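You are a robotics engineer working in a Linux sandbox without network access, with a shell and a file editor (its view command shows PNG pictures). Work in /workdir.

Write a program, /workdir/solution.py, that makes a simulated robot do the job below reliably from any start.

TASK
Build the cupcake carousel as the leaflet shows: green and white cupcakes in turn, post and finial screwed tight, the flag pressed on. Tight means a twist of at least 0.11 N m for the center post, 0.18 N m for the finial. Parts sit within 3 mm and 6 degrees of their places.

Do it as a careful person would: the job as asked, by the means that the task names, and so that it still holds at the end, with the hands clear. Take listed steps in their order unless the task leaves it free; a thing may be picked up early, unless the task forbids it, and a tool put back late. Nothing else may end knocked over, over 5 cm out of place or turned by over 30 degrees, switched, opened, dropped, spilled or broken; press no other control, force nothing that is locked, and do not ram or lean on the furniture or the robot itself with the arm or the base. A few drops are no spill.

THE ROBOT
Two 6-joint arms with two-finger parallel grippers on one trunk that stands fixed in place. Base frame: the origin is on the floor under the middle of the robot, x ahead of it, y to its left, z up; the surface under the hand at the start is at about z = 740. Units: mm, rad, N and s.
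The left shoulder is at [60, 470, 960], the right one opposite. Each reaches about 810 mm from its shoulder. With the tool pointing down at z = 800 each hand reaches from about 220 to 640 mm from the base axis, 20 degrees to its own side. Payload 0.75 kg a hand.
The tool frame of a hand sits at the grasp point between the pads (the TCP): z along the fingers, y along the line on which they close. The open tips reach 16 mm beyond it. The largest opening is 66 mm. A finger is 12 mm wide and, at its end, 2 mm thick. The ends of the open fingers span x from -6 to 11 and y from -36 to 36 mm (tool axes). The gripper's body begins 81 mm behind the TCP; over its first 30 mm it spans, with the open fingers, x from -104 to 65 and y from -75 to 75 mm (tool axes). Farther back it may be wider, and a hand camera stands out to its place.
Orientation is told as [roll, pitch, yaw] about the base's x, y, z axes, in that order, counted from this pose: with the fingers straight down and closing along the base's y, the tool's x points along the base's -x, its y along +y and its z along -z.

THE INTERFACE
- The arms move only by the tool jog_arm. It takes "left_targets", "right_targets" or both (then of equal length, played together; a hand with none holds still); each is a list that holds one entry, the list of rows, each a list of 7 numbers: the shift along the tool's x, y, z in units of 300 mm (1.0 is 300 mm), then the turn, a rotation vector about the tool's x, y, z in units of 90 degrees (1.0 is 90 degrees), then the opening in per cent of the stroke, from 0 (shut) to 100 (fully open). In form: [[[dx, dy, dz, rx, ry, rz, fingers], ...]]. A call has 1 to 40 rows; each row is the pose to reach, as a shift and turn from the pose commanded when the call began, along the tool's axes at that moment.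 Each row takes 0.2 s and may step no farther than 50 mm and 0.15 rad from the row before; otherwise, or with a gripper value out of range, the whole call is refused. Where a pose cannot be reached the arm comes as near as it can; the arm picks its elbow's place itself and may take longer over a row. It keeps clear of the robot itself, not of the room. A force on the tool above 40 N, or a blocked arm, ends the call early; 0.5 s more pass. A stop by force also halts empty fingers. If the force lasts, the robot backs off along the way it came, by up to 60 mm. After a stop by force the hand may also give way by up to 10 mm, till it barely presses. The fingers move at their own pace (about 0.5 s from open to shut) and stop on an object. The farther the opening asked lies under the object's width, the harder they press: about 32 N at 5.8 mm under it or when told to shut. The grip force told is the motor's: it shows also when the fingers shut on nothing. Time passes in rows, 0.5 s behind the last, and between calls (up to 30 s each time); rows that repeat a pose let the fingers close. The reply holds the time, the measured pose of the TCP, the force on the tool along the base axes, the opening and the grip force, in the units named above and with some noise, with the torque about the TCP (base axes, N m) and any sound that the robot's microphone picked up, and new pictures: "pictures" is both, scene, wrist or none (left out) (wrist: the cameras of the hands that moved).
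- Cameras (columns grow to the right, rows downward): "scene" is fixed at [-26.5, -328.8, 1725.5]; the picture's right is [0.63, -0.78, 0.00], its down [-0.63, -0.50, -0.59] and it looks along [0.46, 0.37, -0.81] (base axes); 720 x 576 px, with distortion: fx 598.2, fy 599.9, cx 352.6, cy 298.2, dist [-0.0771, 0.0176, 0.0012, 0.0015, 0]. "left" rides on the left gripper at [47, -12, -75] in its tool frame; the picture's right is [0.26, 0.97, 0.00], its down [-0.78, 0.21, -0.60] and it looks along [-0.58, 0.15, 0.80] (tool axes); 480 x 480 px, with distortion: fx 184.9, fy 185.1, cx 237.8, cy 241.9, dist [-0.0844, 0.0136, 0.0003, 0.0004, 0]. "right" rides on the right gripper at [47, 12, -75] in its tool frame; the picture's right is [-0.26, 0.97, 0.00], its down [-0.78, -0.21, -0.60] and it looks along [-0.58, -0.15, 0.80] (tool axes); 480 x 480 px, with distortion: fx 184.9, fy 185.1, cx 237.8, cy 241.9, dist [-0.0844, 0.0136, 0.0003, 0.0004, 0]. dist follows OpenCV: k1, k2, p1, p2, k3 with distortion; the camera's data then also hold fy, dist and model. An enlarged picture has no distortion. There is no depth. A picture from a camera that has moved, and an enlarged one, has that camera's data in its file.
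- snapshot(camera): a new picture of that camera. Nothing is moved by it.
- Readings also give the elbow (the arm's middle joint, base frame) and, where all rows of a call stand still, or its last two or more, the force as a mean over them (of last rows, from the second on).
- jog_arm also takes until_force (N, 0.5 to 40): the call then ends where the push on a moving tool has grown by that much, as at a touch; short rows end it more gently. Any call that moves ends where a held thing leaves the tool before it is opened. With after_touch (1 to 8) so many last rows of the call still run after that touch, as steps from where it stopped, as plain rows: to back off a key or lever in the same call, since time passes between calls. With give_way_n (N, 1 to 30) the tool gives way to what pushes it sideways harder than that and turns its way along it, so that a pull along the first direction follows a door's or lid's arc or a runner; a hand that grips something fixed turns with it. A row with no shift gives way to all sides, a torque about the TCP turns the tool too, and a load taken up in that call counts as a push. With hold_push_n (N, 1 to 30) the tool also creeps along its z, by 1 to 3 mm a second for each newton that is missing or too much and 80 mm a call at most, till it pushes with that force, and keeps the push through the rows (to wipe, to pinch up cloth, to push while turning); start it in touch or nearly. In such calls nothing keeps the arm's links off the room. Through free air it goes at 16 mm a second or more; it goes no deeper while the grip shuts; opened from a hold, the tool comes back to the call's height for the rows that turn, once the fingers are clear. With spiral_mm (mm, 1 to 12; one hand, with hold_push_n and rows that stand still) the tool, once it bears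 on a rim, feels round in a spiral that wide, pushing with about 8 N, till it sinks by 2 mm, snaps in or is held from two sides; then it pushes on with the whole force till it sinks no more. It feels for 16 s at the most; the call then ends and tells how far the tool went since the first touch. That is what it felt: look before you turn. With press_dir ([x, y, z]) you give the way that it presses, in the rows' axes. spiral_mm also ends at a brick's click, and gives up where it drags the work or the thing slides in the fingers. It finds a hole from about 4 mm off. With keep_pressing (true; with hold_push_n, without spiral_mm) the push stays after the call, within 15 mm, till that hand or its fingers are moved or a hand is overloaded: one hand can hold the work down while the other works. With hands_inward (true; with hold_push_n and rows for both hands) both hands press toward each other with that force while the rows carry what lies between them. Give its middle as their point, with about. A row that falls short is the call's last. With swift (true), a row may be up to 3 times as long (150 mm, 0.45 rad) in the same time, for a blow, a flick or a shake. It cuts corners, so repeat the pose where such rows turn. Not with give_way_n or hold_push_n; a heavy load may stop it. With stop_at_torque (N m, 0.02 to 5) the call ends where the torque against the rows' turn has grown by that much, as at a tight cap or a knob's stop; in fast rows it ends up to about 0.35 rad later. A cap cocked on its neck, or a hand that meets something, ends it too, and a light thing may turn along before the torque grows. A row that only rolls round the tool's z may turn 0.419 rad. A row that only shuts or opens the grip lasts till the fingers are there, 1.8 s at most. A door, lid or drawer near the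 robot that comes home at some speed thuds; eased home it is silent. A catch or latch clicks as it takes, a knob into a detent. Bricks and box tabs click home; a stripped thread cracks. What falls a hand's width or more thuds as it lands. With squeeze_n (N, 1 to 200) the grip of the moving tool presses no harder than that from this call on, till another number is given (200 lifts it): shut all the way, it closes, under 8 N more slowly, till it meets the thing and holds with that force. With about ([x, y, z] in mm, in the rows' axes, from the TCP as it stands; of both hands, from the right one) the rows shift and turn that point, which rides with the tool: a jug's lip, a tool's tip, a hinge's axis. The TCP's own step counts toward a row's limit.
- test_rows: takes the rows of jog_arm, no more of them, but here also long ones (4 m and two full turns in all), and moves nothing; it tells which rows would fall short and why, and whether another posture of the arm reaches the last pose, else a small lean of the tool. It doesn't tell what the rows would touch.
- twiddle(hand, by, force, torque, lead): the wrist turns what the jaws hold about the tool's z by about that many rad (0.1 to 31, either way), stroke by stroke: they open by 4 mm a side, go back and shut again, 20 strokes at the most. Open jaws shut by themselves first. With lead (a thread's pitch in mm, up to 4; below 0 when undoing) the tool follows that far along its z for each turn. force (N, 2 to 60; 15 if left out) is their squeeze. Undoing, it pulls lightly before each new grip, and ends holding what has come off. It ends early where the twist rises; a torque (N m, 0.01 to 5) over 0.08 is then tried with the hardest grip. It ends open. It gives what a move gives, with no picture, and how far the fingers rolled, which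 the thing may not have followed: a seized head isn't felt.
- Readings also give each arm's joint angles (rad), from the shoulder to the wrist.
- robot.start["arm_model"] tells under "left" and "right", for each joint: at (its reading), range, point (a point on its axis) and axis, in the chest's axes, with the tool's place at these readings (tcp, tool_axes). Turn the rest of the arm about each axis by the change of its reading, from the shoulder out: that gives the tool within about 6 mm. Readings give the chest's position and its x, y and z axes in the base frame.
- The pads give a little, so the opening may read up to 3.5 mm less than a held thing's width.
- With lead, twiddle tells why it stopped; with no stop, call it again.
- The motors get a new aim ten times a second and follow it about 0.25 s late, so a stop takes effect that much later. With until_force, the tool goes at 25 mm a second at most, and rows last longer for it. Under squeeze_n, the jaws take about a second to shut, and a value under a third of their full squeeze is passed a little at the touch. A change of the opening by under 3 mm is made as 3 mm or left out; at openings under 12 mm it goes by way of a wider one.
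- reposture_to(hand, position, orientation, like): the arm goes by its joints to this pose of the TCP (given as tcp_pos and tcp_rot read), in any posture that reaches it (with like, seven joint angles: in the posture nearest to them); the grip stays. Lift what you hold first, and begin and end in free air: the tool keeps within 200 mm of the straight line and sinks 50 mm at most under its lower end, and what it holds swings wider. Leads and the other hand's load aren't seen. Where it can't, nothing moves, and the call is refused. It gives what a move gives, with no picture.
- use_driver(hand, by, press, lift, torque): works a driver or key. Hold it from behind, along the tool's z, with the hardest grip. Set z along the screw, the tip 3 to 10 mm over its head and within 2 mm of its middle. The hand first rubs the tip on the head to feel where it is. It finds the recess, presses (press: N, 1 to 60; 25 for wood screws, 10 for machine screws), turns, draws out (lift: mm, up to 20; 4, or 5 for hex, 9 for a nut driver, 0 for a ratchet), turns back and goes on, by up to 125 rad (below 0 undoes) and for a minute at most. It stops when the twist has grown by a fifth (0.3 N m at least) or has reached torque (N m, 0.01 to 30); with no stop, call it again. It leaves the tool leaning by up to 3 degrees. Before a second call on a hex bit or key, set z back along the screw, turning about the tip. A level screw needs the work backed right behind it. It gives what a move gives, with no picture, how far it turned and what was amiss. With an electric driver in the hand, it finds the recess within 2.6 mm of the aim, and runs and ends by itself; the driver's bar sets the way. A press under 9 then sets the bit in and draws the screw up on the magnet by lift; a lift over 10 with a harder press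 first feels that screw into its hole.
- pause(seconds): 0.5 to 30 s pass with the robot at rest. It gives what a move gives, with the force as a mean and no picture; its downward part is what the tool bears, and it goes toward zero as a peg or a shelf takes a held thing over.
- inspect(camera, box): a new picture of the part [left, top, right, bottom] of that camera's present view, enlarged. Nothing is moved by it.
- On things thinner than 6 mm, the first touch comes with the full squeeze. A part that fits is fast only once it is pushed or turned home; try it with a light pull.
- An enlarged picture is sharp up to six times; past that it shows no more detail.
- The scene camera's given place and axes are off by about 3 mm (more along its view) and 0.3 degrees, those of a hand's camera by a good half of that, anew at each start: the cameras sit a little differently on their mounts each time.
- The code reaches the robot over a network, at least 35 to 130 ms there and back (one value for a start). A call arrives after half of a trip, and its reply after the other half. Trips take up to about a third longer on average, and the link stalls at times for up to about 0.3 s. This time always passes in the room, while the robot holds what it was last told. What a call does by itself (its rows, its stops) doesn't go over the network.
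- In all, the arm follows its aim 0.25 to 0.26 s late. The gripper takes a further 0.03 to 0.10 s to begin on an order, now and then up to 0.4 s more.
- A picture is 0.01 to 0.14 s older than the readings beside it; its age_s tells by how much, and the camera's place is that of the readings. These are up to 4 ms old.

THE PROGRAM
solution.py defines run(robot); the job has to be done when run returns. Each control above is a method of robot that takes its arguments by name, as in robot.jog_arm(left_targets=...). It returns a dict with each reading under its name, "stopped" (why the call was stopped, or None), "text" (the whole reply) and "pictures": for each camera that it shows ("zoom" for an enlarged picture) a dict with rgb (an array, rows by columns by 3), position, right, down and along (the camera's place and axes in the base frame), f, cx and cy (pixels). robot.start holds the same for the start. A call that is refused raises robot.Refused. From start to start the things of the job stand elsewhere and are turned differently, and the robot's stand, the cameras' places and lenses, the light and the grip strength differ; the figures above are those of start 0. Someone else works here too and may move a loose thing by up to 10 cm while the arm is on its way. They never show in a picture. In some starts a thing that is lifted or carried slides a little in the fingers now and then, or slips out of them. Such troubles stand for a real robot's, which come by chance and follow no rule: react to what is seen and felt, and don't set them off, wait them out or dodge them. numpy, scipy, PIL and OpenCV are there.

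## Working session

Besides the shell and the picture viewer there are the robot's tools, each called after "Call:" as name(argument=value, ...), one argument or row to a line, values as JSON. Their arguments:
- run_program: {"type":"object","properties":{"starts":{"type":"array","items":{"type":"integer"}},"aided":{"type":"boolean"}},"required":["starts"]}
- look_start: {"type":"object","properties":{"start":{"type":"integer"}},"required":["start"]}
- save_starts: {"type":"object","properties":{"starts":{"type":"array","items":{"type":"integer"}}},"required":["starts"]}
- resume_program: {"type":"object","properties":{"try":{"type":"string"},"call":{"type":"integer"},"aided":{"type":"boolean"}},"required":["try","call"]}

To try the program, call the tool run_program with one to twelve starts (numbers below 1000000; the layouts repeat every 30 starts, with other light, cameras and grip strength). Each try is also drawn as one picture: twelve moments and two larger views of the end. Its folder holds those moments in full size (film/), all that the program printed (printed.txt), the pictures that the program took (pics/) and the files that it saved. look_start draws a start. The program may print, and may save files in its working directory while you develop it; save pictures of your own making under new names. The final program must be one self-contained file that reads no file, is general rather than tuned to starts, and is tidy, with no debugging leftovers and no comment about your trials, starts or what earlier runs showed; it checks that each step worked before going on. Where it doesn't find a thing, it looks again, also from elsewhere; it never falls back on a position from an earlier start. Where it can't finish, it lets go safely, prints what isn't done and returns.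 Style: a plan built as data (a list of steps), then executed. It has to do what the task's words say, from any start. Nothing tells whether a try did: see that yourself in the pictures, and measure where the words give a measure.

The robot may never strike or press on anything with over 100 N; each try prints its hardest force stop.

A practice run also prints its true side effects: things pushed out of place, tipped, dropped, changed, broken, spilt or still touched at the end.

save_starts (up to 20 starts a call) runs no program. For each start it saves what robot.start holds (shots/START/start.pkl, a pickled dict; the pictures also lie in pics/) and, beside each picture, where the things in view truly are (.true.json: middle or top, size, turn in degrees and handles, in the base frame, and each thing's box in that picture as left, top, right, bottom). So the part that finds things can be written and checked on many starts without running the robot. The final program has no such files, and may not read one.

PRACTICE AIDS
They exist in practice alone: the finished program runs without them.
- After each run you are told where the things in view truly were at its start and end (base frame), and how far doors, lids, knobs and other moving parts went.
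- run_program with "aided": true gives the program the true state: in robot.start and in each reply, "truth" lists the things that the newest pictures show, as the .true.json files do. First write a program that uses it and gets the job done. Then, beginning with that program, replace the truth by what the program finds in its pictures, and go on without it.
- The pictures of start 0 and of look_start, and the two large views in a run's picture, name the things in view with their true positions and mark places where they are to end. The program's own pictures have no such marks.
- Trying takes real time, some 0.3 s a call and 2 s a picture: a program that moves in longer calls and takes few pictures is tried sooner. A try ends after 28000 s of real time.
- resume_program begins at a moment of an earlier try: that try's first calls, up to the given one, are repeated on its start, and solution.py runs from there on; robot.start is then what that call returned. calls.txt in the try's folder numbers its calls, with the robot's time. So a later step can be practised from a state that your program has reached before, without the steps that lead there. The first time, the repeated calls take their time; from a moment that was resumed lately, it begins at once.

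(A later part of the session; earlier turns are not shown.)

```bash
cd /workdir; ls dev tmp | head -100; wc -l dev/*.py; cat build.sh; cat tmp/ed.py
```

```text
dev:
a_geom.py
b_vision.py
c_kin.py
d_parts.py
dbg.py
e_find.py
f_arm.py
fake.py
g_plan.py
h_eyes.py
i_hands.py
j_job.py
mock.py
mont.py
x1.py
x2.py
x3.py
x4.py
x5.py
x6.py
x7.py
x8.py
x9.py
x_hook.py
x_lib.py
x_lib2.py
x_log.py
x_watch.py

tmp:
a.jpg
b.jpg
b1.py
bg
bg.sh
c.sh
cal.pkl
cal.py
cal2.py
cams.py
col.py
ctx.sh
decks.pkl
det.py
dev_011
dev_012
dev_013
dev_014
dev_015
e1.py
e2.py
e3.py
e4.py
e5.py
e6.py
e7.py
e8.py
ed.py
fb.py
fin.py
forces.py
fr.py
g.py
gaps.py
hang.py
j.py
j2.py
j3.py
kp.py
leaf.py
lg.py
m0.jpg
m12.jpg
m18.jpg
m6.jpg
mk.sh
mk0.txt
mk1.txt
mk10.txt
mk11.txt
mk12.txt
mk13.txt
mk14.txt
mk15.txt
mk16.txt
mk17.txt
mk18.txt
mk19.txt
mk2.txt
mk3.txt
mk4.txt
mk5.txt
mk6.txt
mk7.txt
mk8.txt
mk9.txt
mknote0.txt
mknote1.txt
mknote13.txt
   103 dev/a_geom.py
   309 dev/b_vision.py
    95 dev/c_kin.py
   116 dev/d_parts.py
    34 dev/dbg.py
   147 dev/e_find.py
   199 dev/f_arm.py
    33 dev/fake.py
   253 dev/g_plan.py
   334 dev/h_eyes.py
   307 dev/i_hands.py
   138 dev/j_job.py
    57 dev/mock.py
    19 dev/mont.py
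    27 dev/x1.py
    49 dev/x2.py
    43 dev/x3.py
    48 dev/x4.py
    46 dev/x5.py
    52 dev/x6.py
    13 dev/x7.py
     2 dev/x8.py
    33 dev/x9.py
    87 dev/x_hook.py
    49 dev/x_lib.py
    35 dev/x_lib2.py
    35 dev/x_log.py
     5 dev/x_watch.py
  2668 total
#!/bin/bash
# usage: build.sh [dev pieces...]
cd /workdir; cat dev/[a-w]_*.py > solution.py; for f in "$@"; do cat dev/$f.py >> solution.py; done; python3 -m py_compile solution.py && wc -l solution.py
def sub(f,a,b):
    f='/workdir/dev/'+f+'.py'; s=open(f).read(); assert s.count(a)==1,(f,a,s.count(a)); open(f,'w').write(s.replace(a,b))
def cut(f,a,b,new):
    """replaces from the start of a up to (not including) b"""
    f='/workdir/dev/'+f+'.py'; s=open(f).read(); assert s.count(a)==1,(f,a,s.count(a)); i=s.index(a); j=s.index(b,i+len(a)) if b else len(s); open(f,'w').write(s[:i]+new+s[j:])
```

```bash
cd /workdir; cat dev/d_parts.py dev/e_find.py
```

```text
# ---------------------------------------------------------------- the parts (z counts from a part's foot)

TABLE = 740.0
SIXTHS = np.arange(6) * 60 * DEG
SOCKETS, RINGS = 100 * level(SIXTHS), 67 * level(SIXTHS + 30 * DEG)


@dataclass(frozen=True, eq=False)
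class Kind:
    name: str
    shape: Shape
    solids: list  # cylinders (x, y, radius, foot, top) that cover it
    probes: list  # points (x, y, z, material) that show its colours
    stand: float = TABLE  # the height of its foot where it waits
    holds: tuple = ()  # heights at which it may be taken, each with how far beyond the TCP that point then lies
    width: float = 0.0  # its width there
    squeeze: float = 200.0
    weight: float = 0.3
    period: float = 0.0  # the turn that maps it on itself; 0 if it is round
    lying: tuple = ()  # the height of its middle and the slant of its axis when it lies on its side
    play: float = 7.0  # the room left beside each finger when it is taken

    @property
    def soft(self):
        return self.squeeze < 7

    @property
    def slender(self):
        return self.solids[0][2] < 0.15 * max(top for *_, top in self.solids)


def edge(points, material, inside):
    """Marks along a line where a patch of a material ends; inside is a point of that patch."""
    points = np.array(points, float)
    middles, tangents = (points[1:] + points[:-1]) / 2, unit(np.diff(points, axis=0))
    outward = unit(np.cross(tangents, np.cross(middles - inside, tangents)))
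    return np.c_[middles, tangents, outward, np.full(len(middles), material)]


def ring(radius, height, material, offset=0.0):
    return [(x, y, height, material) for x, y, _ in radius * level(SIXTHS + offset)]


def canopy_marks():
    marks = []
    for angle, hole in zip(SIXTHS, SOCKETS + 15 * Z):
        marks.append(edge(hole + 4.6 * level(np.linspace(0, 2 * np.pi, 30)), HOLE, hole))
        border = np.linspace(86 * X + 15.3 * Z, 22 * X + 49.6 * Z, 70)
        inside = carry(spun(angle + 30 * DEG), border[35])
        marks += [edge(carry(spun(angle + side * DEG), border), GREEN, inside) for side in (15, 45)]
    return np.vstack(marks)


def cupcake(name, frosting, cake):
    shape = Shape([(0, 0, WHITE, [(0, 0), (15.2, 0), (20.6, 22), (0, 22)]),
                   (0, 0, cake, [(0, 22), (20.6, 22), (21.1, 24.5), (19.6, 28.5), (14, 32.5), (0, 32.5)]),
                   (0, 0, frosting, [(0, 33), (15.7, 33), (17.2, 36), (15.5, 41), (4, 53), (0, 53)])],
                  roughness=0.7)
    probes = ring(7, 44, frosting) + ring(33, 0, WOOD)[::2]
    return Kind(name, shape, [(0, 0, 21, 0, 34), (0, 0, 16, 34, 53)], probes, holds=((25, 3), (26, 10)), width=42, squeeze=2.5,
                weight=0.2, lying=(20, 103 * DEG))


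BASE = Kind(
    "base",
    Shape([(0, 0, WHITE, [(0, -15), (114.6, -15), (114.6, -1.5), (113.1, 0), (0, 0)])]
          + [(x, y, BRASS, [(17, 0), (19.1, 0), (22.85, 8.1), (20.45, 8.1), (17, 0), (19.1, 0)]) for x, y, _ in RINGS]
          + [(x, y, BRASS, [(0, 0), (7.65, 0), (7.65, 17.6), (6.95, 18.3), (0, 18.3)]) for x, y, _ in SOCKETS]),
    [(0, 0, 115, -20, 0)] + [(x, y, 23, 0, 8) for x, y, _ in RINGS] + [(x, y, 8, 0, 18) for x, y, _ in SOCKETS],
    ring(30, 0, WHITE) + ring(104, 0, WHITE, 30 * DEG) + ring(100, 12, BRASS) + ring(87, 5, BRASS, 30 * DEG),
    stand=760, period=60 * DEG)
POST = Kind(
    "center post",
    Shape([(0, 0, BRASS, [(0, 0), (9.9, 0), (9.9, 153), (5.9, 153), (5.9, 173.5), (4.6, 175), (0, 175)]),
           (0, 0, STEEL, [(0, 175), (4, 175), (4, 182.4), (3.2, 183.2), (0, 183.2)])]),
    [(0, 0, 10, 0, 153), (0, 0, 6, 153, 183)], [(0, 0, z, BRASS) for z in (15, 50, 85, 120, 145, 162)],
    stand=750, holds=((135, 0), (110, 8)), width=20, weight=2.0, lying=(10, 90 * DEG))
DRUM = Kind(
    "drum",
    Shape([(0, 0, GREEN, [(0, 0), (20.8, 0), (20.8, 7), (18.5, 9), (0, 9)]),
           (0, 0, MIRROR, [(0, 9), (19.5, 9), (19.5, 111), (0, 111)]),
           (0, 0, GREEN, [(0, 111), (18.5, 111), (20.8, 113), (20.8, 120), (0, 120)])]),
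    [(0, 0, 21, 0, 120)], ring(16, 119, GREEN) + ring(19, 4, GREEN)[::2],
    holds=((95, 0), (60, 4), (110, 8)), width=40, squeeze=20, weight=0.8, lying=(21, 90 * DEG))
GREEN_CUPCAKE, WHITE_CUPCAKE = cupcake("green cupcake", GREEN, CAKE), cupcake("white cupcake", WHITE, DARK)
POLE = Kind(
    "pole",
    Shape([(0, 0, BRASS, [(0, 0), (1, 0), (2.6, 1.3), (3.5, 4), (3.5, 16), (5.65, 16), (5.65, 116), (3.5, 116),
                          (3.5, 128), (2.6, 130.7), (1, 132), (0, 132)])]),
    [(0, 0, 6, 0, 132)], [(0, 0, z, BRASS) for z in (25, 45, 65, 85, 105, 120)],
    stand=744, holds=((100, 3), (80, 12)), width=11.5, weight=0.5, lying=(6, 90 * DEG))
CANOPY = Kind(
    "canopy",
    Shape([(0, 0, WHITE, [(0, 12), (115.3, 12), (115.3, 15), (88, 15), (17.8, 50), (0, 50)]),
           (0, 0, BRASS, [(0, 50), (17.8, 50), (17.8, 68), (0, 68)])], canopy_marks()),
    [(0, 0, 116, 0, 16), (0, 0, 82, 16, 24), (0, 0, 66, 24, 32), (0, 0, 50, 32, 40), (0, 0, 34, 40, 47),
     (0, 0, 18, 47, 68)],
    [(0, 0, 62, BRASS)] * 2 + ring(68, 25, GREEN, 30 * DEG) + ring(68, 25, WHITE) + ring(105, 15, WHITE, 30 * DEG),
    holds=((61, 8),), width=36, weight=2.0, period=60 * DEG)
FINIAL = Kind(
    "finial",
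    Shape([(0, 0, BRASS, [(0, 0), (13.1, 0), (13.1, 8.9), (10.2, 9.4), (10.2, 10.1), (11.9, 11.6), (13.6, 14.7),
                          (13.6, 17.5), (11.6, 22.4), (2.5, 26.6), (2.5, 35), (1.3, 36.8), (0, 36.8)])]),
    [(0, 0, 13.5, 0, 24), (0, 0, 3, 24, 37)], [(0, 0, 12, BRASS)] + ring(8, 5, BRASS)[::2] + ring(8, 17, BRASS)[1::2],
    holds=((16, 6),), width=27, weight=0.6, lying=(13.4, 83 * DEG), play=5.5)
FLAG = Kind(
    "flag",
    Shape([(0, 0, PALE, [(0, 0), (6.5, 0), (6.5, 15), (2.15, 18), (2.15, 54.4), (3, 56.9), (1, 60), (0, 60)])],
          np.vstack([edge(np.linspace((3, 0, z), (37.5, 0, 43), 35), ORANGE, (14, 0, 43)) for z in (33.2, 52.8)]),
          roughness=0.35),
    [(0, 0, 6.5, 0, 17), (0, 0, 3, 17, 60), (10, 0, 5, 35, 52), (20, 0, 5, 38, 49), (32, 0, 5, 41, 46)],
    [(0, 0, 11, WHITE), (8, 0, 43, ORANGE), (0, 0, 6, WHITE), (16, 0, 43, ORANGE)] + ring(16, 0, WOOD)[::2],
    stand=750, holds=((12, 8), (9, 12)), width=13, weight=0.1, period=2 * np.pi, lying=(6.2, 94 * DEG))
STOCK = {CANOPY: 1, DRUM: 1, POST: 1, POLE: 6, GREEN_CUPCAKE: 3, WHITE_CUPCAKE: 3, FLAG: 1, FINIAL: 1}


# ---------------------------------------------------------------- finding parts

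class Placed:
    """A pose that rides on a parent's and that a fit may change."""

    def __init__(self, offset=np.eye(4), parent=None):
        self.offset, self.parent, self.change = offset, parent, np.zeros(6)

    @property
    def pose(self):
        local = self.offset @ nudge(self.change)
        return local if self.parent is None else self.parent.pose @ local

    def ride_on(self, parent, pose=None):
        pose = self.pose if pose is None else pose
        self.parent, self.change[:] = parent, 0
        self.offset = pose if parent is None else inverse(parent.pose) @ pose

    def keep_change(self):
        self.ride_on(self.parent)


class Part(Placed):
    def __init__(self, kind, pose):
        super().__init__(pose)
        self.kind, self.done = kind, False
        self.squash = np.eye(4)  # how the fingers deform it
        self.caught = False  # by a thread or a push fit, so that it can't be lifted
        self.fast = False  # screwed tight or snapped on

    @property
    def lying(self):
        return slant(self.pose) > 45 * DEG

    @property
    def middle(self):
        return carry(self.pose, self.kind.shape.middle)

    def freedom(self, shift, rise=0.0, tilt=0.0, spin=0.15):
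        """How far its pose may be off, as an unknown of a fit."""
        lying = self.lying and self.parent is None
        up = np.arange(3) == (np.abs(self.pose[2, :2]).argmax() if lying else 2)
        turns = np.where(up, spin, tilt + 0.05 * lying) * [1, 1, bool(self.kind.period)]
        return self.change, [*np.where(up, rise + 2 * lying, shift), *turns]

    def gap_to(self, others):
        """The room between it and other parts, roughly."""
        own = balls_of(self.kind)
        return (distances(carry(self.pose, own[:, :3]), solids_of(others)) - own[:, 3:]).min(initial=1000)

    def hull(self):
        return carry(self.pose, np.vstack([(x, y, z) + radius * level(np.arange(12) * 30 * DEG)
                                           for x, y, radius, *ends in self.kind.solids for z in ends]))


@functools.lru_cache(None)
def balls_of(kind):
    """Balls (x, y, z, radius) that stand for a part: rings of them for a wide piece, a row for a slim one."""
    balls = []
    for x, y, radius, foot, top in kind.solids:
        inset = min(radius, (top - foot) / 2)
        heights = np.linspace(foot + inset, top - inset, int((top - foot) / (radius + 8)) + 1)
        if radius < 25:
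            balls += [(x, y, z, radius) for z in heights]
        else:
            count = int(radius / 4)
            rim = (radius - 9) * level(np.arange(count) * 2 * np.pi / count)
            balls += [(x + dx, y + dy, z, 9) for z in heights for dx, dy, _ in rim]
    return np.array(balls, float)


def solids_of(parts):
    """Rows of middle, axis, radius and half length of the cylinders that cover the parts."""
    return np.array([(*carry(pose, (x, y, (foot + top) / 2)), *pose[:3, 2], radius, (top - foot) / 2)
                     for part in parts for pose in [part.pose]
                     for x, y, radius, foot, top in part.kind.solids]).reshape(-1, 8)


def distances(points, solids):
    """From each point to each cylinder; below zero inside it."""
    middles, axes = solids[:, :3], solids[:, 3:6]
    along = points @ axes.T - (middles * axes).sum(1)
    square = (points ** 2).sum(-1)[..., None] - 2 * points @ middles.T + (middles ** 2).sum(1) - along ** 2
    side, end = np.sqrt(np.maximum(square, 0)) - solids[:, 6], np.abs(along) - solids[:, 7]
    return np.hypot(np.maximum(side, 0), np.maximum(end, 0)) + np.minimum(np.maximum(side, end), 0)


def resting_poses(kind, lying):
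    """The ways in which a kind may rest on the table's point (0, 0)."""
    if lying:
        height, tilt = kind.lying
        count = 12 if kind.shape.radius < 40 else 36
        sides = spun(np.array([90, -90] if kind is FLAG else [0]) * DEG)
        return (spun(np.arange(count) * 2 * np.pi / count) @ frame(Z * (TABLE + height), about(1, tilt))
                @ frame(-kind.shape.middle) @ sides[:, None]).reshape(-1, 4, 4)
    count = {0: 1, 60 * DEG: 8}.get(kind.period, 18)
    return spun(np.arange(count) * kind.period / count) @ frame(Z * kind.stand)


def likeness(views, fresh, kind, rest, places):
    """How well the colours fit a kind at each of these places, from 0 to 1; only fresh pixels count."""
    probes = [probe for probe in kind.probes if probe[3] != WOOD or slant(rest) < 0.1]
    backs = [inverse(view.pose) for view in views]
    total, alive = np.zeros(len(places)), np.arange(len(places))
    for count, (*point, material) in enumerate(probes, 1):
        votes, seen = 0.02, 0.1
        for view, back, unexplained in zip(views, backs, fresh):
            local = np.float32(carry(back, places[alive] + carry(rest, point)))
            pixels = view.pixels(local)
            weight = view.sees(pixels, unexplained) * np.minimum(view.focal[0] / length(local), 1) ** 2
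            votes, seen = votes + view.sample(view.map(material, True), pixels) * weight / 1000, seen + weight
        total[alive] += votes / seen
        alive = alive[total[alive] > 0.3 * count - 0.06 * (count - 1) ** 1.2 - 0.05]
    return total / len(probes)


def find(views, kind, count, known, area, lying=False):
    """The likeliest parts of a kind that the views show in an area, besides the known ones, with their scores."""
    step = 7 if kind.shape.wide else 5
    (x0, y0), (x1, y1) = area
    places = np.array(np.meshgrid(np.arange(x0, x1, step), np.arange(y0, y1, step), 0.0)).reshape(3, -1).T
    fresh = [view.open.copy() for view in views]
    for (view, unexplained), part in itertools.product(zip(views, fresh), known):
        view.mask(part.hull(), unexplained)
    rests = resting_poses(kind, lying)
    scores = np.array([likeness(views, fresh, kind, rest, places) for rest in rests])
    best, candidates = scores.max(0), []
    for _ in range(60):
        index = best.argmax()
        if best[index] < 0.25 or len(candidates) >= 2 * count + 5 or sum(score > 0.45 for score, _ in candidates) > count:
            break
        ways = scores[:, index].argmax() - np.arange(0, len(rests), 2 if len(rests) < 15 else len(rests) // 2)
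        parts = [Part(kind, frame(places[index]) @ rests[way]) for way in ways]
        if parts[0].gap_to(known) > -8:
            sharpest = sorted(views, key=lambda view: -view.sharpness(places[index] + TABLE * Z))[:6]
            rated = [(agreement(fit(sharpest, [part], [part.freedom(8)], (7, 3, 2), known)[:, 0]), part) for part in parts]
            match, part = max(rated, key=lambda pair: pair[0])
            candidates.append((match * np.sqrt(best[index]), part))
        best[length(places - places[index]) < max(kind.solids[0][2], 14)] = 0
    found = []
    for score, part in sorted(candidates, key=lambda pair: -pair[0]):
        if part.gap_to([*known, *(other for _, other in found)]) > -5:
            part.keep_change()
            found.append((score, part))
    return found[:count]
```

```bash
cd /workdir; cat dev/f_arm.py dev/g_plan.py
```

```text
# ---------------------------------------------------------------- cameras and arms

class Trouble(Exception):
    """A step did not go as planned."""


class Lost(Trouble):
    """Something is not where it was."""


class Hemmed(Trouble):
    """No hand gets at a part."""


def told_pose(picture):
    axes = np.c_[picture["right"], picture["down"], picture["along"]]
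    return frame(picture["position"], Rotation.from_matrix(axes).as_matrix())


class Camera:
    """The scene camera, or one that rides on an arm."""

    def __init__(self, robot, name, arm=None):
        self.robot, self.name, self.arm = robot, name, arm
        self.tint, self.errors = np.array([1.12, 1.0, 0.9]), np.zeros(6)
        self.mount = told_pose(robot.start["pictures"][name])
        if arm:
            self.mount = inverse(arm.chain.pose(arm.angles)) @ self.mount
        self.lens = View(robot.start["pictures"][name], self)

    def pose_at(self, angles):
        return (self.arm.pose_at(angles) if self.arm else np.eye(4)) @ self.mount @ nudge(self.errors)

    def box_round(self, points):
        """The part of the picture that shows these points."""
        size = self.lens.size
        pixels = self.lens.pixels(carry(inverse(self.pose_at(self.arm and self.arm.angles)), points))
        low, high = np.clip([pixels.min(0), pixels.max(0)], 0, size)
        half = size * np.clip(((high - low) / size).max(), 1 / 6, 1) / 2
        middle = np.clip((low + high) / 2, half, size - half)
        return np.r_[middle - half, middle + half].round().astype(int).tolist()

    def shoot(self, arms, points=None):
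        """A view of all there is, or an enlarged one of some points, with the arms in it left out."""
        box = None if points is None else self.box_round(points)
        if box is None or box[2] - box[0] > 0.8 * self.lens.size[0]:
            picture = self.robot.snapshot(camera=self.name)["pictures"][self.name]
        else:
            picture = self.robot.inspect(camera=self.name, box=box)["pictures"]["zoom"]
        if self.arm:
            self.arm.angles = self.arm.chain.solve(told_pose(picture) @ inverse(self.mount))
        view = View(picture, self)
        for arm in arms:
            for body in arm.bodies(arm.angles)[:3 if arm is self.arm else None]:
                view.screen(body)
        return view


GIVE = np.array([4.0, 3.2, 2.75, 18.0, 15.0, 15.0]) / 1000  # rad for each N m on a joint
FRICTION = np.array([5.1, 4.0, 5.0, 1.8, 1.6, 5.8]) / 1000  # rad by which an unloaded joint trails its aim
NEAR_ENOUGH = np.array([1.2, 1.2, 1.5, 2.5, 2.5, 4.0]) / 1000  # a joint that is off by less is left to stick


class Arm:
    """Drives one arm along joint paths, making up for its sag, its friction and the errors of its readings."""

    def __init__(self, robot, side):
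        self.robot, self.side, self.chain = robot, side, Kinematics(robot.start, side)
        self.errors, self.trim, self.drift = np.zeros(12), np.zeros(6), np.zeros(6)
        self.grip, self.load, self.opening, self.push = Placed(parent=self), None, FULL_GAP, 0.0
        self.heard, self.trail = "", collections.deque(maxlen=24)
        self.read(robot.start)
        self.aim, self.parking, self.camera = self.angles, self.angles, Camera(robot, side, self)

    def read(self, reply):
        self.reply, self.gap = reply, reply[self.side + "_finger_gap"]
        self.heard += str(reply.get("heard") or "")
        axes = Rotation.from_euler("xyz", reply[self.side + "_tcp_rot"]).as_matrix() @ TOOL_DOWN
        self.angles = self.chain.solve(frame(reply[self.side + "_tcp_pos"], axes))

    def footing(self):
        return frame(self.chain.shoulder) @ nudge(self.errors[6:]) @ frame(-self.chain.shoulder)

    def pose_at(self, angles):
        return self.footing() @ self.chain.pose(angles + self.errors[:6]) @ nudge(self.trim)

    @property
    def pose(self):
        return self.pose_at(self.angles)

    def solve(self, poses):
        return self.chain.solve(inverse(self.footing()) @ poses @ inverse(nudge(self.trim))) - self.errors[:6]

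    def centre_grip(self):
        """Takes a held part to be midway between the pads again; only along them can it slide and swing."""
        self.grip.ride_on(self, self.pose @ nudge(change_of(inverse(self.pose) @ self.grip.pose) * [1, 0, 1, 0, 1, 0]))

    def sight(self, target, bearing, lean, height):
        """Joint angles with the TCP at a height from which the hand's camera looks at a point."""
        tool = frame(rotation=tool_axes(heading(target - self.chain.shoulder) + bearing, lean))
        camera = tool @ self.camera.mount
        distance = (target[2] - height - camera[2, 3]) / camera[2, 2]
        return self.solve(frame(target - carry(camera, distance * Z)) @ tool)

    def balls(self, angles, gap=None, loaded=True):
        load = np.zeros((0, 4))
        if self.load and loaded:
            load = balls_of(self.load.kind).copy()
            load[:, :3] = carry(inverse(self.pose) @ self.load.pose, load[:, :3])
        middles, radii = self.chain.balls(angles + self.errors[:6], self.gap if gap is None else gap, load)
        return carry(self.footing(), middles), radii

    def bodies(self, angles):
        """Points whose hulls cover the fingers, the rest of the hand and the two links."""
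        joints = carry(self.footing(), self.chain.chain(angles + self.errors[:6])[1])
        pieces = [np.c_[carry(self.pose_at(angles), piece[:, :3]), piece[:, 3]] for piece in self.chain.hand(self.gap)]
        pieces += [np.c_[joints[ends], [48, 48]] for ends in ([1, 2], [2, 4])]
        return [(piece[:, None, :3] + piece[:, 3:, None] * STAR).reshape(-1, 3) for piece in pieces]

    def sag(self, angles, push=0.0):
        """How far the joints give way to the weights, and to pressing down with so many N."""
        poses, points, axes = self.chain.chain(angles)
        weights = [(7.8, points[..., 1:3, :].mean(-2), 2), (6.9, points[..., 3:5, :].mean(-2), 4),
                   (7.8, carry(poses, [(-10, 0, -120)])[..., 0, :], 6),
                   ((self.load.kind.weight if self.load else 0) - push, poses[..., :3, 3], 6)]
        return GIVE * sum(np.cross(axes, points - place[..., None, :])[..., 2] * np.expand_dims(weight, -1) / 1000
                          * (np.arange(6) < joints) for weight, place, joints in weights)

    def lag(self):
        """How far the joints are held back by friction and by what the hand meets."""
        return self.aim + self.sag(self.angles, self.push) + self.drift - self.angles

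    def settle_aim(self):
        """Gives the arm a known aim where it stands."""
        self.aim, self.push = self.angles - self.sag(self.angles), 0.0
        pose = self.chain.pose(self.aim)
        turns = Rotation.from_matrix(pose[:3, :3] @ TOOL_DOWN).as_euler("xyz")
        self.read(self.robot.reposture_to(hand=self.side, position=pose[:3, 3].tolist(), orientation=turns.tolist(),
                                          like=np.insert(self.aim, 2, 0).tolist()))

    def send(self, aims, **options):
        """Plays joint aims as rows, in as many calls as they need."""
        aims, rows = list(aims), []
        while aims:
            back, last = inverse(self.chain.pose(self.aim)), self.aim
            while aims and len(rows) < 40:
                step = change_of(inverse(self.chain.pose(last)) @ self.chain.pose(aims[0]))
                if length(step[:3]) > 46 or length(step[3:]) > 0.14:
                    aims.insert(0, (last + aims[0]) / 2)
                    continue
                last = aims.pop(0)
                row = change_of(back @ self.chain.pose(last)) / np.repeat([300, np.pi / 2], 3)
                rows.append([*row.tolist(), float(np.clip(100 * self.opening / FULL_GAP, 0, 100))])
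            self.aim = last
            self.read(self.robot.jog_arm(**{self.side + "_targets": [rows]}, pictures="none", **options))
            rows = []
            reason, short = self.reply["stopped"], "out of reach" in self.reply["text"]
            if reason or short:
                self.settle_aim()
                raise Lost(f"the {self.side} arm was stopped: {reason}") if reason else Trouble("a pose was out of reach")

    def follow(self, path, push=0.0, rest=0, **options):
        """Goes through joint angles, one a row, aiming ahead of each joint by its friction."""
        aims, there, self.push = [], self.angles, np.ravel(push)[-1]
        for angles, sag in zip(path, self.sag(np.array(path), push)):
            friction = FRICTION + 0.4 * np.abs(sag)
            ahead = angles + friction * np.clip((angles - there) / NEAR_ENOUGH, -1, 1)
            aims.append(ahead - sag - self.drift)
            there = np.clip(there, ahead - friction, ahead + friction)
        self.send(aims + aims[-1:] * rest, **options)
        return self.angles - there

    def paced(self, corners, speed):
        """Rows along straight lines in joint space that start and end gently; speed is in mm a second."""
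        corners = np.array(corners)
        dense = np.vstack([corners[:1]] + [np.linspace(a, b, 9)[1:] for a, b in zip(corners, corners[1:])])
        way = np.r_[0, np.cumsum(self.chain.travel(dense[:-1], dense[1:]) + 1e-6)]
        count = int(way[-1] / (0.2 * speed)) + 2
        steps = np.minimum(np.minimum(np.arange(count) + 1, 0.5 * (count - np.arange(count))), 2)
        return np.array([np.interp(way[-1] * np.cumsum(steps) / steps.sum(), way, joint) for joint in dense.T]).T

    def line_to(self, *poses, speed=60.0, **options):
        line = np.vstack([blend(start, end, 4) for start, end in zip([self.pose, *poses], poses)])
        return self.follow(self.paced([self.angles, *self.solve(line)], speed), **options)

    def set_fingers(self, opening, squeeze=200.0):
        """Opens or shuts the fingers while the arm keeps its aim."""
        self.opening = min(opening, FULL_GAP)
        self.send([self.aim] * (3 if opening else 8 if squeeze < 8 else 5), squeeze_n=float(squeeze))

    def home_in(self, pose, point=np.zeros(3), within=1.0, tries=4):
        """Corrects the arm till a point (tool axes) is where this pose puts it. Returns what is left, in mm."""
        for attempt in range(tries + 1):
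            miss = length(carry(self.pose, point) - carry(pose, point))
            if attempt == tries or (miss < within and length(change_of(inverse(self.pose) @ pose)[3:]) < 0.015 * within):
                return miss
            self.drift = np.clip(self.drift + 0.3 * self.follow([self.solve(pose)]), -0.008, 0.008)


# ---------------------------------------------------------------- planning

BEARINGS = np.arange(48) * 7.5 * DEG
LEANS = np.array([-95, -80, -65, -55, -45, -37, -30, -23, -15, 0, 12, 22, 30, 37, 44, 51, 58, 65, 72, 80, 95]) * DEG
BACK_OFF = frame(-45 * Z)
EASY = 0.3
LEDGE = np.array([182, 837])  # x and z of the front edge of the robot's own platform


@dataclass(frozen=True)
class Fitting:
    """How a part goes onto its seat."""
    lips: tuple = (4.0,)  # the heights over the seat at which it may catch
    pushes: tuple = ()  # N, one after the other till it is home
    period: float = 0.0  # the turn that maps the seat on itself
    slack: float = 0.0  # how high it stands till it is screwed or snapped on
    within: float = 2.2  # how high it may seem to stand when it is home
    funnel: float = 0.0  # by how many mm more than others it may seem off, as its seat centres it
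    twist: float = 0.0  # N m that it is screwed on with


class Seat(Placed):
    """Where a part goes."""

    def __init__(self, offset, parent=None, fitting=Fitting()):
        super().__init__(offset, parent)
        self.fitting, self.depth, self.slack, self.period = fitting, fitting.lips[0], fitting.slack, fitting.period

    def beside(self, part):
        return length(part.pose[:2, 3] - self.pose[:2, 3])

    def over(self, part):
        return part.pose[2, 3] - self.pose[2, 3]

    def spin(self, part):
        return heading((inverse(self.pose) @ part.pose)[:3, 0])

    def holds(self, part, aside, height, tilt):
        """Whether a part is within so many mm, sideways and upward, and so many degrees of its place."""
        funnel = self.fitting.funnel
        return self.beside(part) < aside + funnel and -5 < self.over(part) < height and slant(part.pose) < (tilt + 3 * funnel) * DEG

    def bears(self, part):
        """Whether a part stands on it, though it may not be home yet."""
        return self.holds(part, 3, self.slack + self.fitting.within + 1.2 + self.fitting.funnel, 9 if self.slack else 5.5)

    def has(self, part):
        """Whether a part is all the way down on it."""
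        return self.holds(part, 2.6, self.fitting.within, 5)

    def takes(self, part):
        """Whether a part is as far down on it as putting it there can get it."""
        return part.caught or self.bears(part) if self.slack else self.has(part)

    def keeps(self, part):
        """Whether a part is home and, if it has to be, fast."""
        return part.fast if self.slack else self.has(part)


@functools.lru_cache(None)
def grips_on(kind):
    """Tool poses in a part's axes, by hold and lean and then by bearing, with a cost for each hold and lean."""
    grips = np.array([frame(Z * height, tool_axes(0.0, lean)) @ frame(-Z * short)
                      for height, short in kind.holds for lean in LEANS])
    costs = np.array([0.06 * rank + 0.12 * (short > 10.5) + 0.06 * np.abs(LEANS - 25 * DEG)
                      for rank, (_, short) in enumerate(kind.holds)]).ravel()
    foot_in_sight = (unit(-carry(grips, EYE[None])[:, 0]) * (grips[:, :3, :3] @ GAZE)).sum(1) > np.cos(48 * DEG)
    return spun(BEARINGS) @ grips[:, None], (costs + 0.2 * ~foot_in_sight)[:, None]


def best_link(kind, taking, placing, period):
    """From the ease of each grip at two places: the worth of the best carry between them, its ease and its grip."""
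    grips, costs = grips_on(kind)
    step = max(1, round(period / BEARINGS[1]))
    placing = np.max([np.roll(placing, shift, 1) for shift in range(0, len(BEARINGS), step)], 0)
    ease = np.minimum(taking, placing)
    worth = ease + 0.1 * (taking + placing) - costs
    best = np.unravel_index(worth.argmax(), worth.shape)
    return worth[best], ease[best], grips[best]


class Room:
    """Knows what stands where, and finds grips and ways that keep clear of it."""

    def __init__(self, arms):
        self.arms, self.parts, self.fixtures, self.free_spots = arms, [], np.zeros((0, 8)), np.zeros((0, 3))
        self.wall = 700.0  # the y up to which there is room on the left
        self.daring = 0.0  # by how many mm a grip may come closer to things than is comfortable
        self.whim, self.dice = 0.0, np.random.default_rng(0)  # how much chance is mixed into the choice of a grip

    def loose(self, kind):
        return [part for part in self.parts if part.kind is kind and not part.done]

    def other(self, arm):
        return self.arms[arm is self.arms[0]]

    def bulk(self, arm, angles, margin=0.0):
        """Cylinders that cover an arm's forearm and hand."""
        middles, sizes = arm.balls(np.atleast_2d(angles))
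        return np.array([(*middle, *Z, size + margin, size + margin)
                         for row in middles for middle, size in zip(row, sizes) if size > 8])

    def solids(self, without=()):
        columns = [(*arm.chain.shoulder - 160 * Z, *Z, 95, 200) for arm in self.arms]
        return np.vstack([self.fixtures, columns, solids_of(part for part in self.parts if part not in without)])

    def clearance(self, arm, angles, gap=None, loaded=True, solids=None):
        """The least room around an arm at each of these joint angles, up to 40 mm."""
        if solids is None:
            solids = np.vstack([self.solids([arm.load]), self.bulk(self.other(arm), self.other(arm).angles, 18)])
        middles, radii = arm.balls(angles, gap, loaded)
        beyond = middles[..., ::2] - LEDGE
        ledge = length(np.maximum(beyond, 0)) + np.minimum(beyond.max(-1), 0)
        table = middles[..., 2] - TABLE + 3.5 * (radii < 2)  # the fingertips may skim it
        room = np.min([table, self.wall - middles[..., 1], 830 + middles[..., 1], ledge], 0) - radii
        points, axes = middles.reshape(-1, 3), solids[:, 3:6]
        reach = solids[:, 6:7] * np.sqrt(np.maximum(1 - axes ** 2, 0)) + solids[:, 7:8] * np.abs(axes) + 60
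        near = ((solids[:, :3] + reach > points.min(0)) & (solids[:, :3] - reach < points.max(0))).all(1)
        for block in np.array_split(solids[near], near.sum() * len(points) // 200000 + 1):
            if len(block):
                room = np.minimum(room, distances(np.float32(middles), np.float32(block)).min(-1) - radii)
        return np.minimum(room.min(-1), 40)

    def route(self, arm, goal, margin, tipping, scatter):
        """Corners in joint space of a way to a goal that keeps a margin and tips a load by so much at most."""
        ends, gap = np.array([arm.angles, goal]), max(arm.gap, arm.opening)
        poses, tight = arm.pose_at(ends), self.clearance(arm, ends, gap) - 1.5
        plumb = unit(poses[:, 2, :3].sum(0))
        upright = np.cos(min(np.arccos(min(poses[0, 2, :3] @ plumb, 1)) + tipping, np.pi)) if arm.load else -1

        def clear(angles):
            away = arm.chain.travel(angles[:, None], ends)
            room = self.clearance(arm, angles, gap) >= np.minimum((tight + 0.008 * margin * away).min(1), margin)
            return room & (arm.pose_at(angles)[:, 2, :3] @ plumb >= upright)

        @functools.lru_cache(None)
        def joined(first, second):
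            line = np.linspace(nodes[first], nodes[second], int(spans[first, second] / 12) + 3)[1:-1]
            return all(clear(line[start::4]).all() for start in (2, 0, 1, 3) if start < len(line))

        anchors = np.vstack([poses, blend(*poses, 2)[:1]])
        inward = unit((arm.chain.shoulder - anchors[:, :3, 3]) * [1, 1, 0])
        nodes = np.vstack([arm.solve(frame(up * Z + back * inward) @ anchors)
                           for up in (0, 35, 80, 140, 220) for back in (0, 50, 120, 200)][1:]
                          + [arm.solve(poses @ frame(-back * Z)) for back in (40, 100)] + [arm.parking])
        seeds = np.vstack([nodes, np.repeat(ends, 10, 0)])
        nodes = np.vstack([nodes, *arm.trail] + [seeds + self.dice.normal(0, spread, seeds.shape) for spread in scatter])
        nodes = nodes[arm.chain.leeway(nodes) > 0.03]
        nodes = np.vstack([ends, nodes[clear(nodes)]])
        spans = arm.chain.travel(nodes[:, None], nodes)
        costs = 20 + spans + spans ** 2 * (len(scatter) - 1) / 600
        for _ in range(400):
            before, way = dijkstra(costs, indices=0, return_predecessors=True)[1], [1]
            if before[1] < 0:
                break
            while way[-1]:
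                way.append(before[way[-1]])
            blocked = [leg for leg in zip(way, way[1:]) if not joined(*leg)]
            if not blocked:
                return nodes[way[::-1]]
            for leg in blocked:
                costs[leg] = costs[leg[::-1]] = np.inf

    def go(self, arm, goal, speed=160.0, alone=False):
        """Takes an arm to a goal; if the other one is in the way, that is parked first."""
        other = self.other(arm)
        crowded = self.clearance(arm, goal, solids=self.bulk(other, other.angles, 18)) < 15
        for margin, tipping, scatter in ((16, 0.55, [0.15]), (16, 1.0, [0.15, 0.3]), *[(9, 2.5, [0.07, 0.15, 0.3, 0.5])] * 3):
            if crowded and not alone and other.chain.travel(other.angles, other.parking) > 20:
                try:
                    self.go(other, other.parking, alone=True)
                except Trouble:
                    self.go(arm, arm.parking, alone=True)
                    self.go(other, other.parking, alone=True)
            corners = self.route(arm, goal, margin, tipping, scatter)
            if corners is not None:
                arm.drift[:] = 0
                arm.trail.extend(corners)
                return arm.follow(arm.paced(corners, speed * margin / 16))
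            crowded = True
        raise Trouble(f"the {arm.side} arm has no free way")

    def ease(self, arm, part, pose, tools, depth, gap):
        """How comfortably a hand gets to, from and up from a part with each tool pose: 1 is well, below 0 not at all."""
        shape, tools = tools.shape[:-2], tools.reshape(-1, 4, 4)
        stages = [tools, tools @ BACK_OFF, tools @ frame(BACK_OFF[:3, 3] / 2)]
        stages += [raised(tools, height) for height in np.linspace(0, depth + 12, 2 + int(depth / 40))[1:]]
        angles = arm.solve(np.array(stages))
        ease = np.minimum(arm.chain.leeway(angles).min(0) / 0.22, 1)
        ease[np.abs(angles - angles[0]).max((0, 2)) > 0.5 + depth / 200] = -1
        around, own = self.solids([part]), solids_of([Part(part.kind, pose)]) - np.repeat([0, 2], [6, 2])
        for stage, joints in enumerate(angles):
            able = np.flatnonzero(ease > 0)
            solids = np.vstack([around, own]) if stage < 3 else around
            for batch in np.array_split(able, len(able) // 100 + 1) if len(able) else ():
                room = self.clearance(arm, joints[batch], min(gap, FULL_GAP), False, solids) + self.daring
                ease[batch] = np.minimum(ease[batch], np.interp(room, [-20, 0, 2.5, 5, 9, 20], [-1, 0, 0.35, 0.7, 0.9, 1]))
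        awkward = (0.1 + 0.2 * part.kind.shape.wide) * np.arccos(np.clip(-tools[:, 2, 2], -1, 1)) ** 2
        awkward += 0.04 * angles[0, :, 3] ** 2
        return (ease / (1 + awkward)).reshape(shape)

    def ease_at(self, arm, part, pose, depth=16.0):
        """The ease of every grip on a part in a pose."""
        ease = self.ease(arm, part, pose, pose @ grips_on(part.kind)[0], depth, part.kind.width + 2 * part.kind.play)
        return ease * (1 - self.whim * self.dice.random((len(ease), 1)))

    def placing(self, arm, seat):
        """The easiest tool pose that puts what an arm holds on a seat, with its ease."""
        grip, spins = inverse(arm.load.pose) @ arm.pose, np.arange(0, 2 * np.pi - 0.01, seat.period or BEARINGS[1])
        start = 0 if seat.period else seat.spin(arm.load)
        tools = seat.pose @ spun(start + spins) @ grip
        ease = self.ease(arm, arm.load, seat.pose, tools, seat.depth, arm.load.kind.width + 10)
        best = (ease + 0.3 * arm.chain.leeway(arm.solve(tools)).clip(-1, 0.5) + 0.02 * np.cos(spins)).argmax()
        return ease[best], tools[best]

    def rests(self, part, sockets):
        """Places where a part may wait for another grip."""
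        if part.kind is POLE:
            return [seat for seat in sockets if Part(POLE, seat.pose).gap_to(set(self.parts) - {part, seat.parent}) > 0]
        room = distances(self.free_spots + 12 * Z, self.solids([part])).min(1) - part.kind.solids[0][2]
        worth = np.minimum(room, 70) - 0.25 * np.max([length(self.free_spots - arm.chain.shoulder) for arm in self.arms], 0)
        spots = []
        while len(spots) < 3 and (room > 20).any():
            spots.append(self.free_spots[np.where(room > 20, worth, -np.inf).argmax()])
            room[length(self.free_spots - spots[-1]) < 90] = 0
        seats = [Seat(frame(spot)) for spot in spots]
        if part.lying:
            rests = resting_poses(part.kind, True)
            seats += [Seat(frame(spot - TABLE * Z) @ rest) for spot in spots[:2] for rest in rests[::len(rests) // 6]]
        return seats

    def choose(self, parts, seat, sockets):
        """Which arm takes which part with which grip, and where to: the seat, or a rest on the way to it."""
        kind = parts[0].kind
        placing = {arm: self.ease_at(arm, parts[0], seat.pose, seat.depth) for arm in self.arms}
        taking = {(arm, part): self.ease_at(arm, part, part.pose) for arm in self.arms for part in parts}
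        plans = [(*best_link(kind, table, placing[arm], seat.period), arm, part, seat)
                 for (arm, part), table in taking.items()]
        if max(plan[1] for plan in plans) < 2 * EASY:
            part = max(parts, key=lambda part: max(taking[arm, part].max() for arm in self.arms))
            for rest in self.rests(part, sockets):
                there = {arm: self.ease_at(arm, part, rest.pose) for arm in self.arms}
                onward = max(best_link(kind, there[arm], placing[arm], seat.period)[:2] for arm in self.arms)
                detour = EASY + 0.4 * (kind.slender and not rest.parent and slant(rest.pose) < 0.1)
                for arm in self.arms:
                    worth, ease, grip = best_link(kind, taking[arm, part], there[arm], 0.0)
                    plans.append((min(worth, onward[0]) - detour, min(ease, onward[1]), grip, arm, part, rest))
        _, ease, grip, arm, part, stop = max(plans, key=lambda plan: (plan[1] > 0, plan[0]))
        if ease <= 0:
            raise Hemmed(f"no hand can bring a {kind.name} to its place")
        return arm, part, grip, stop
```

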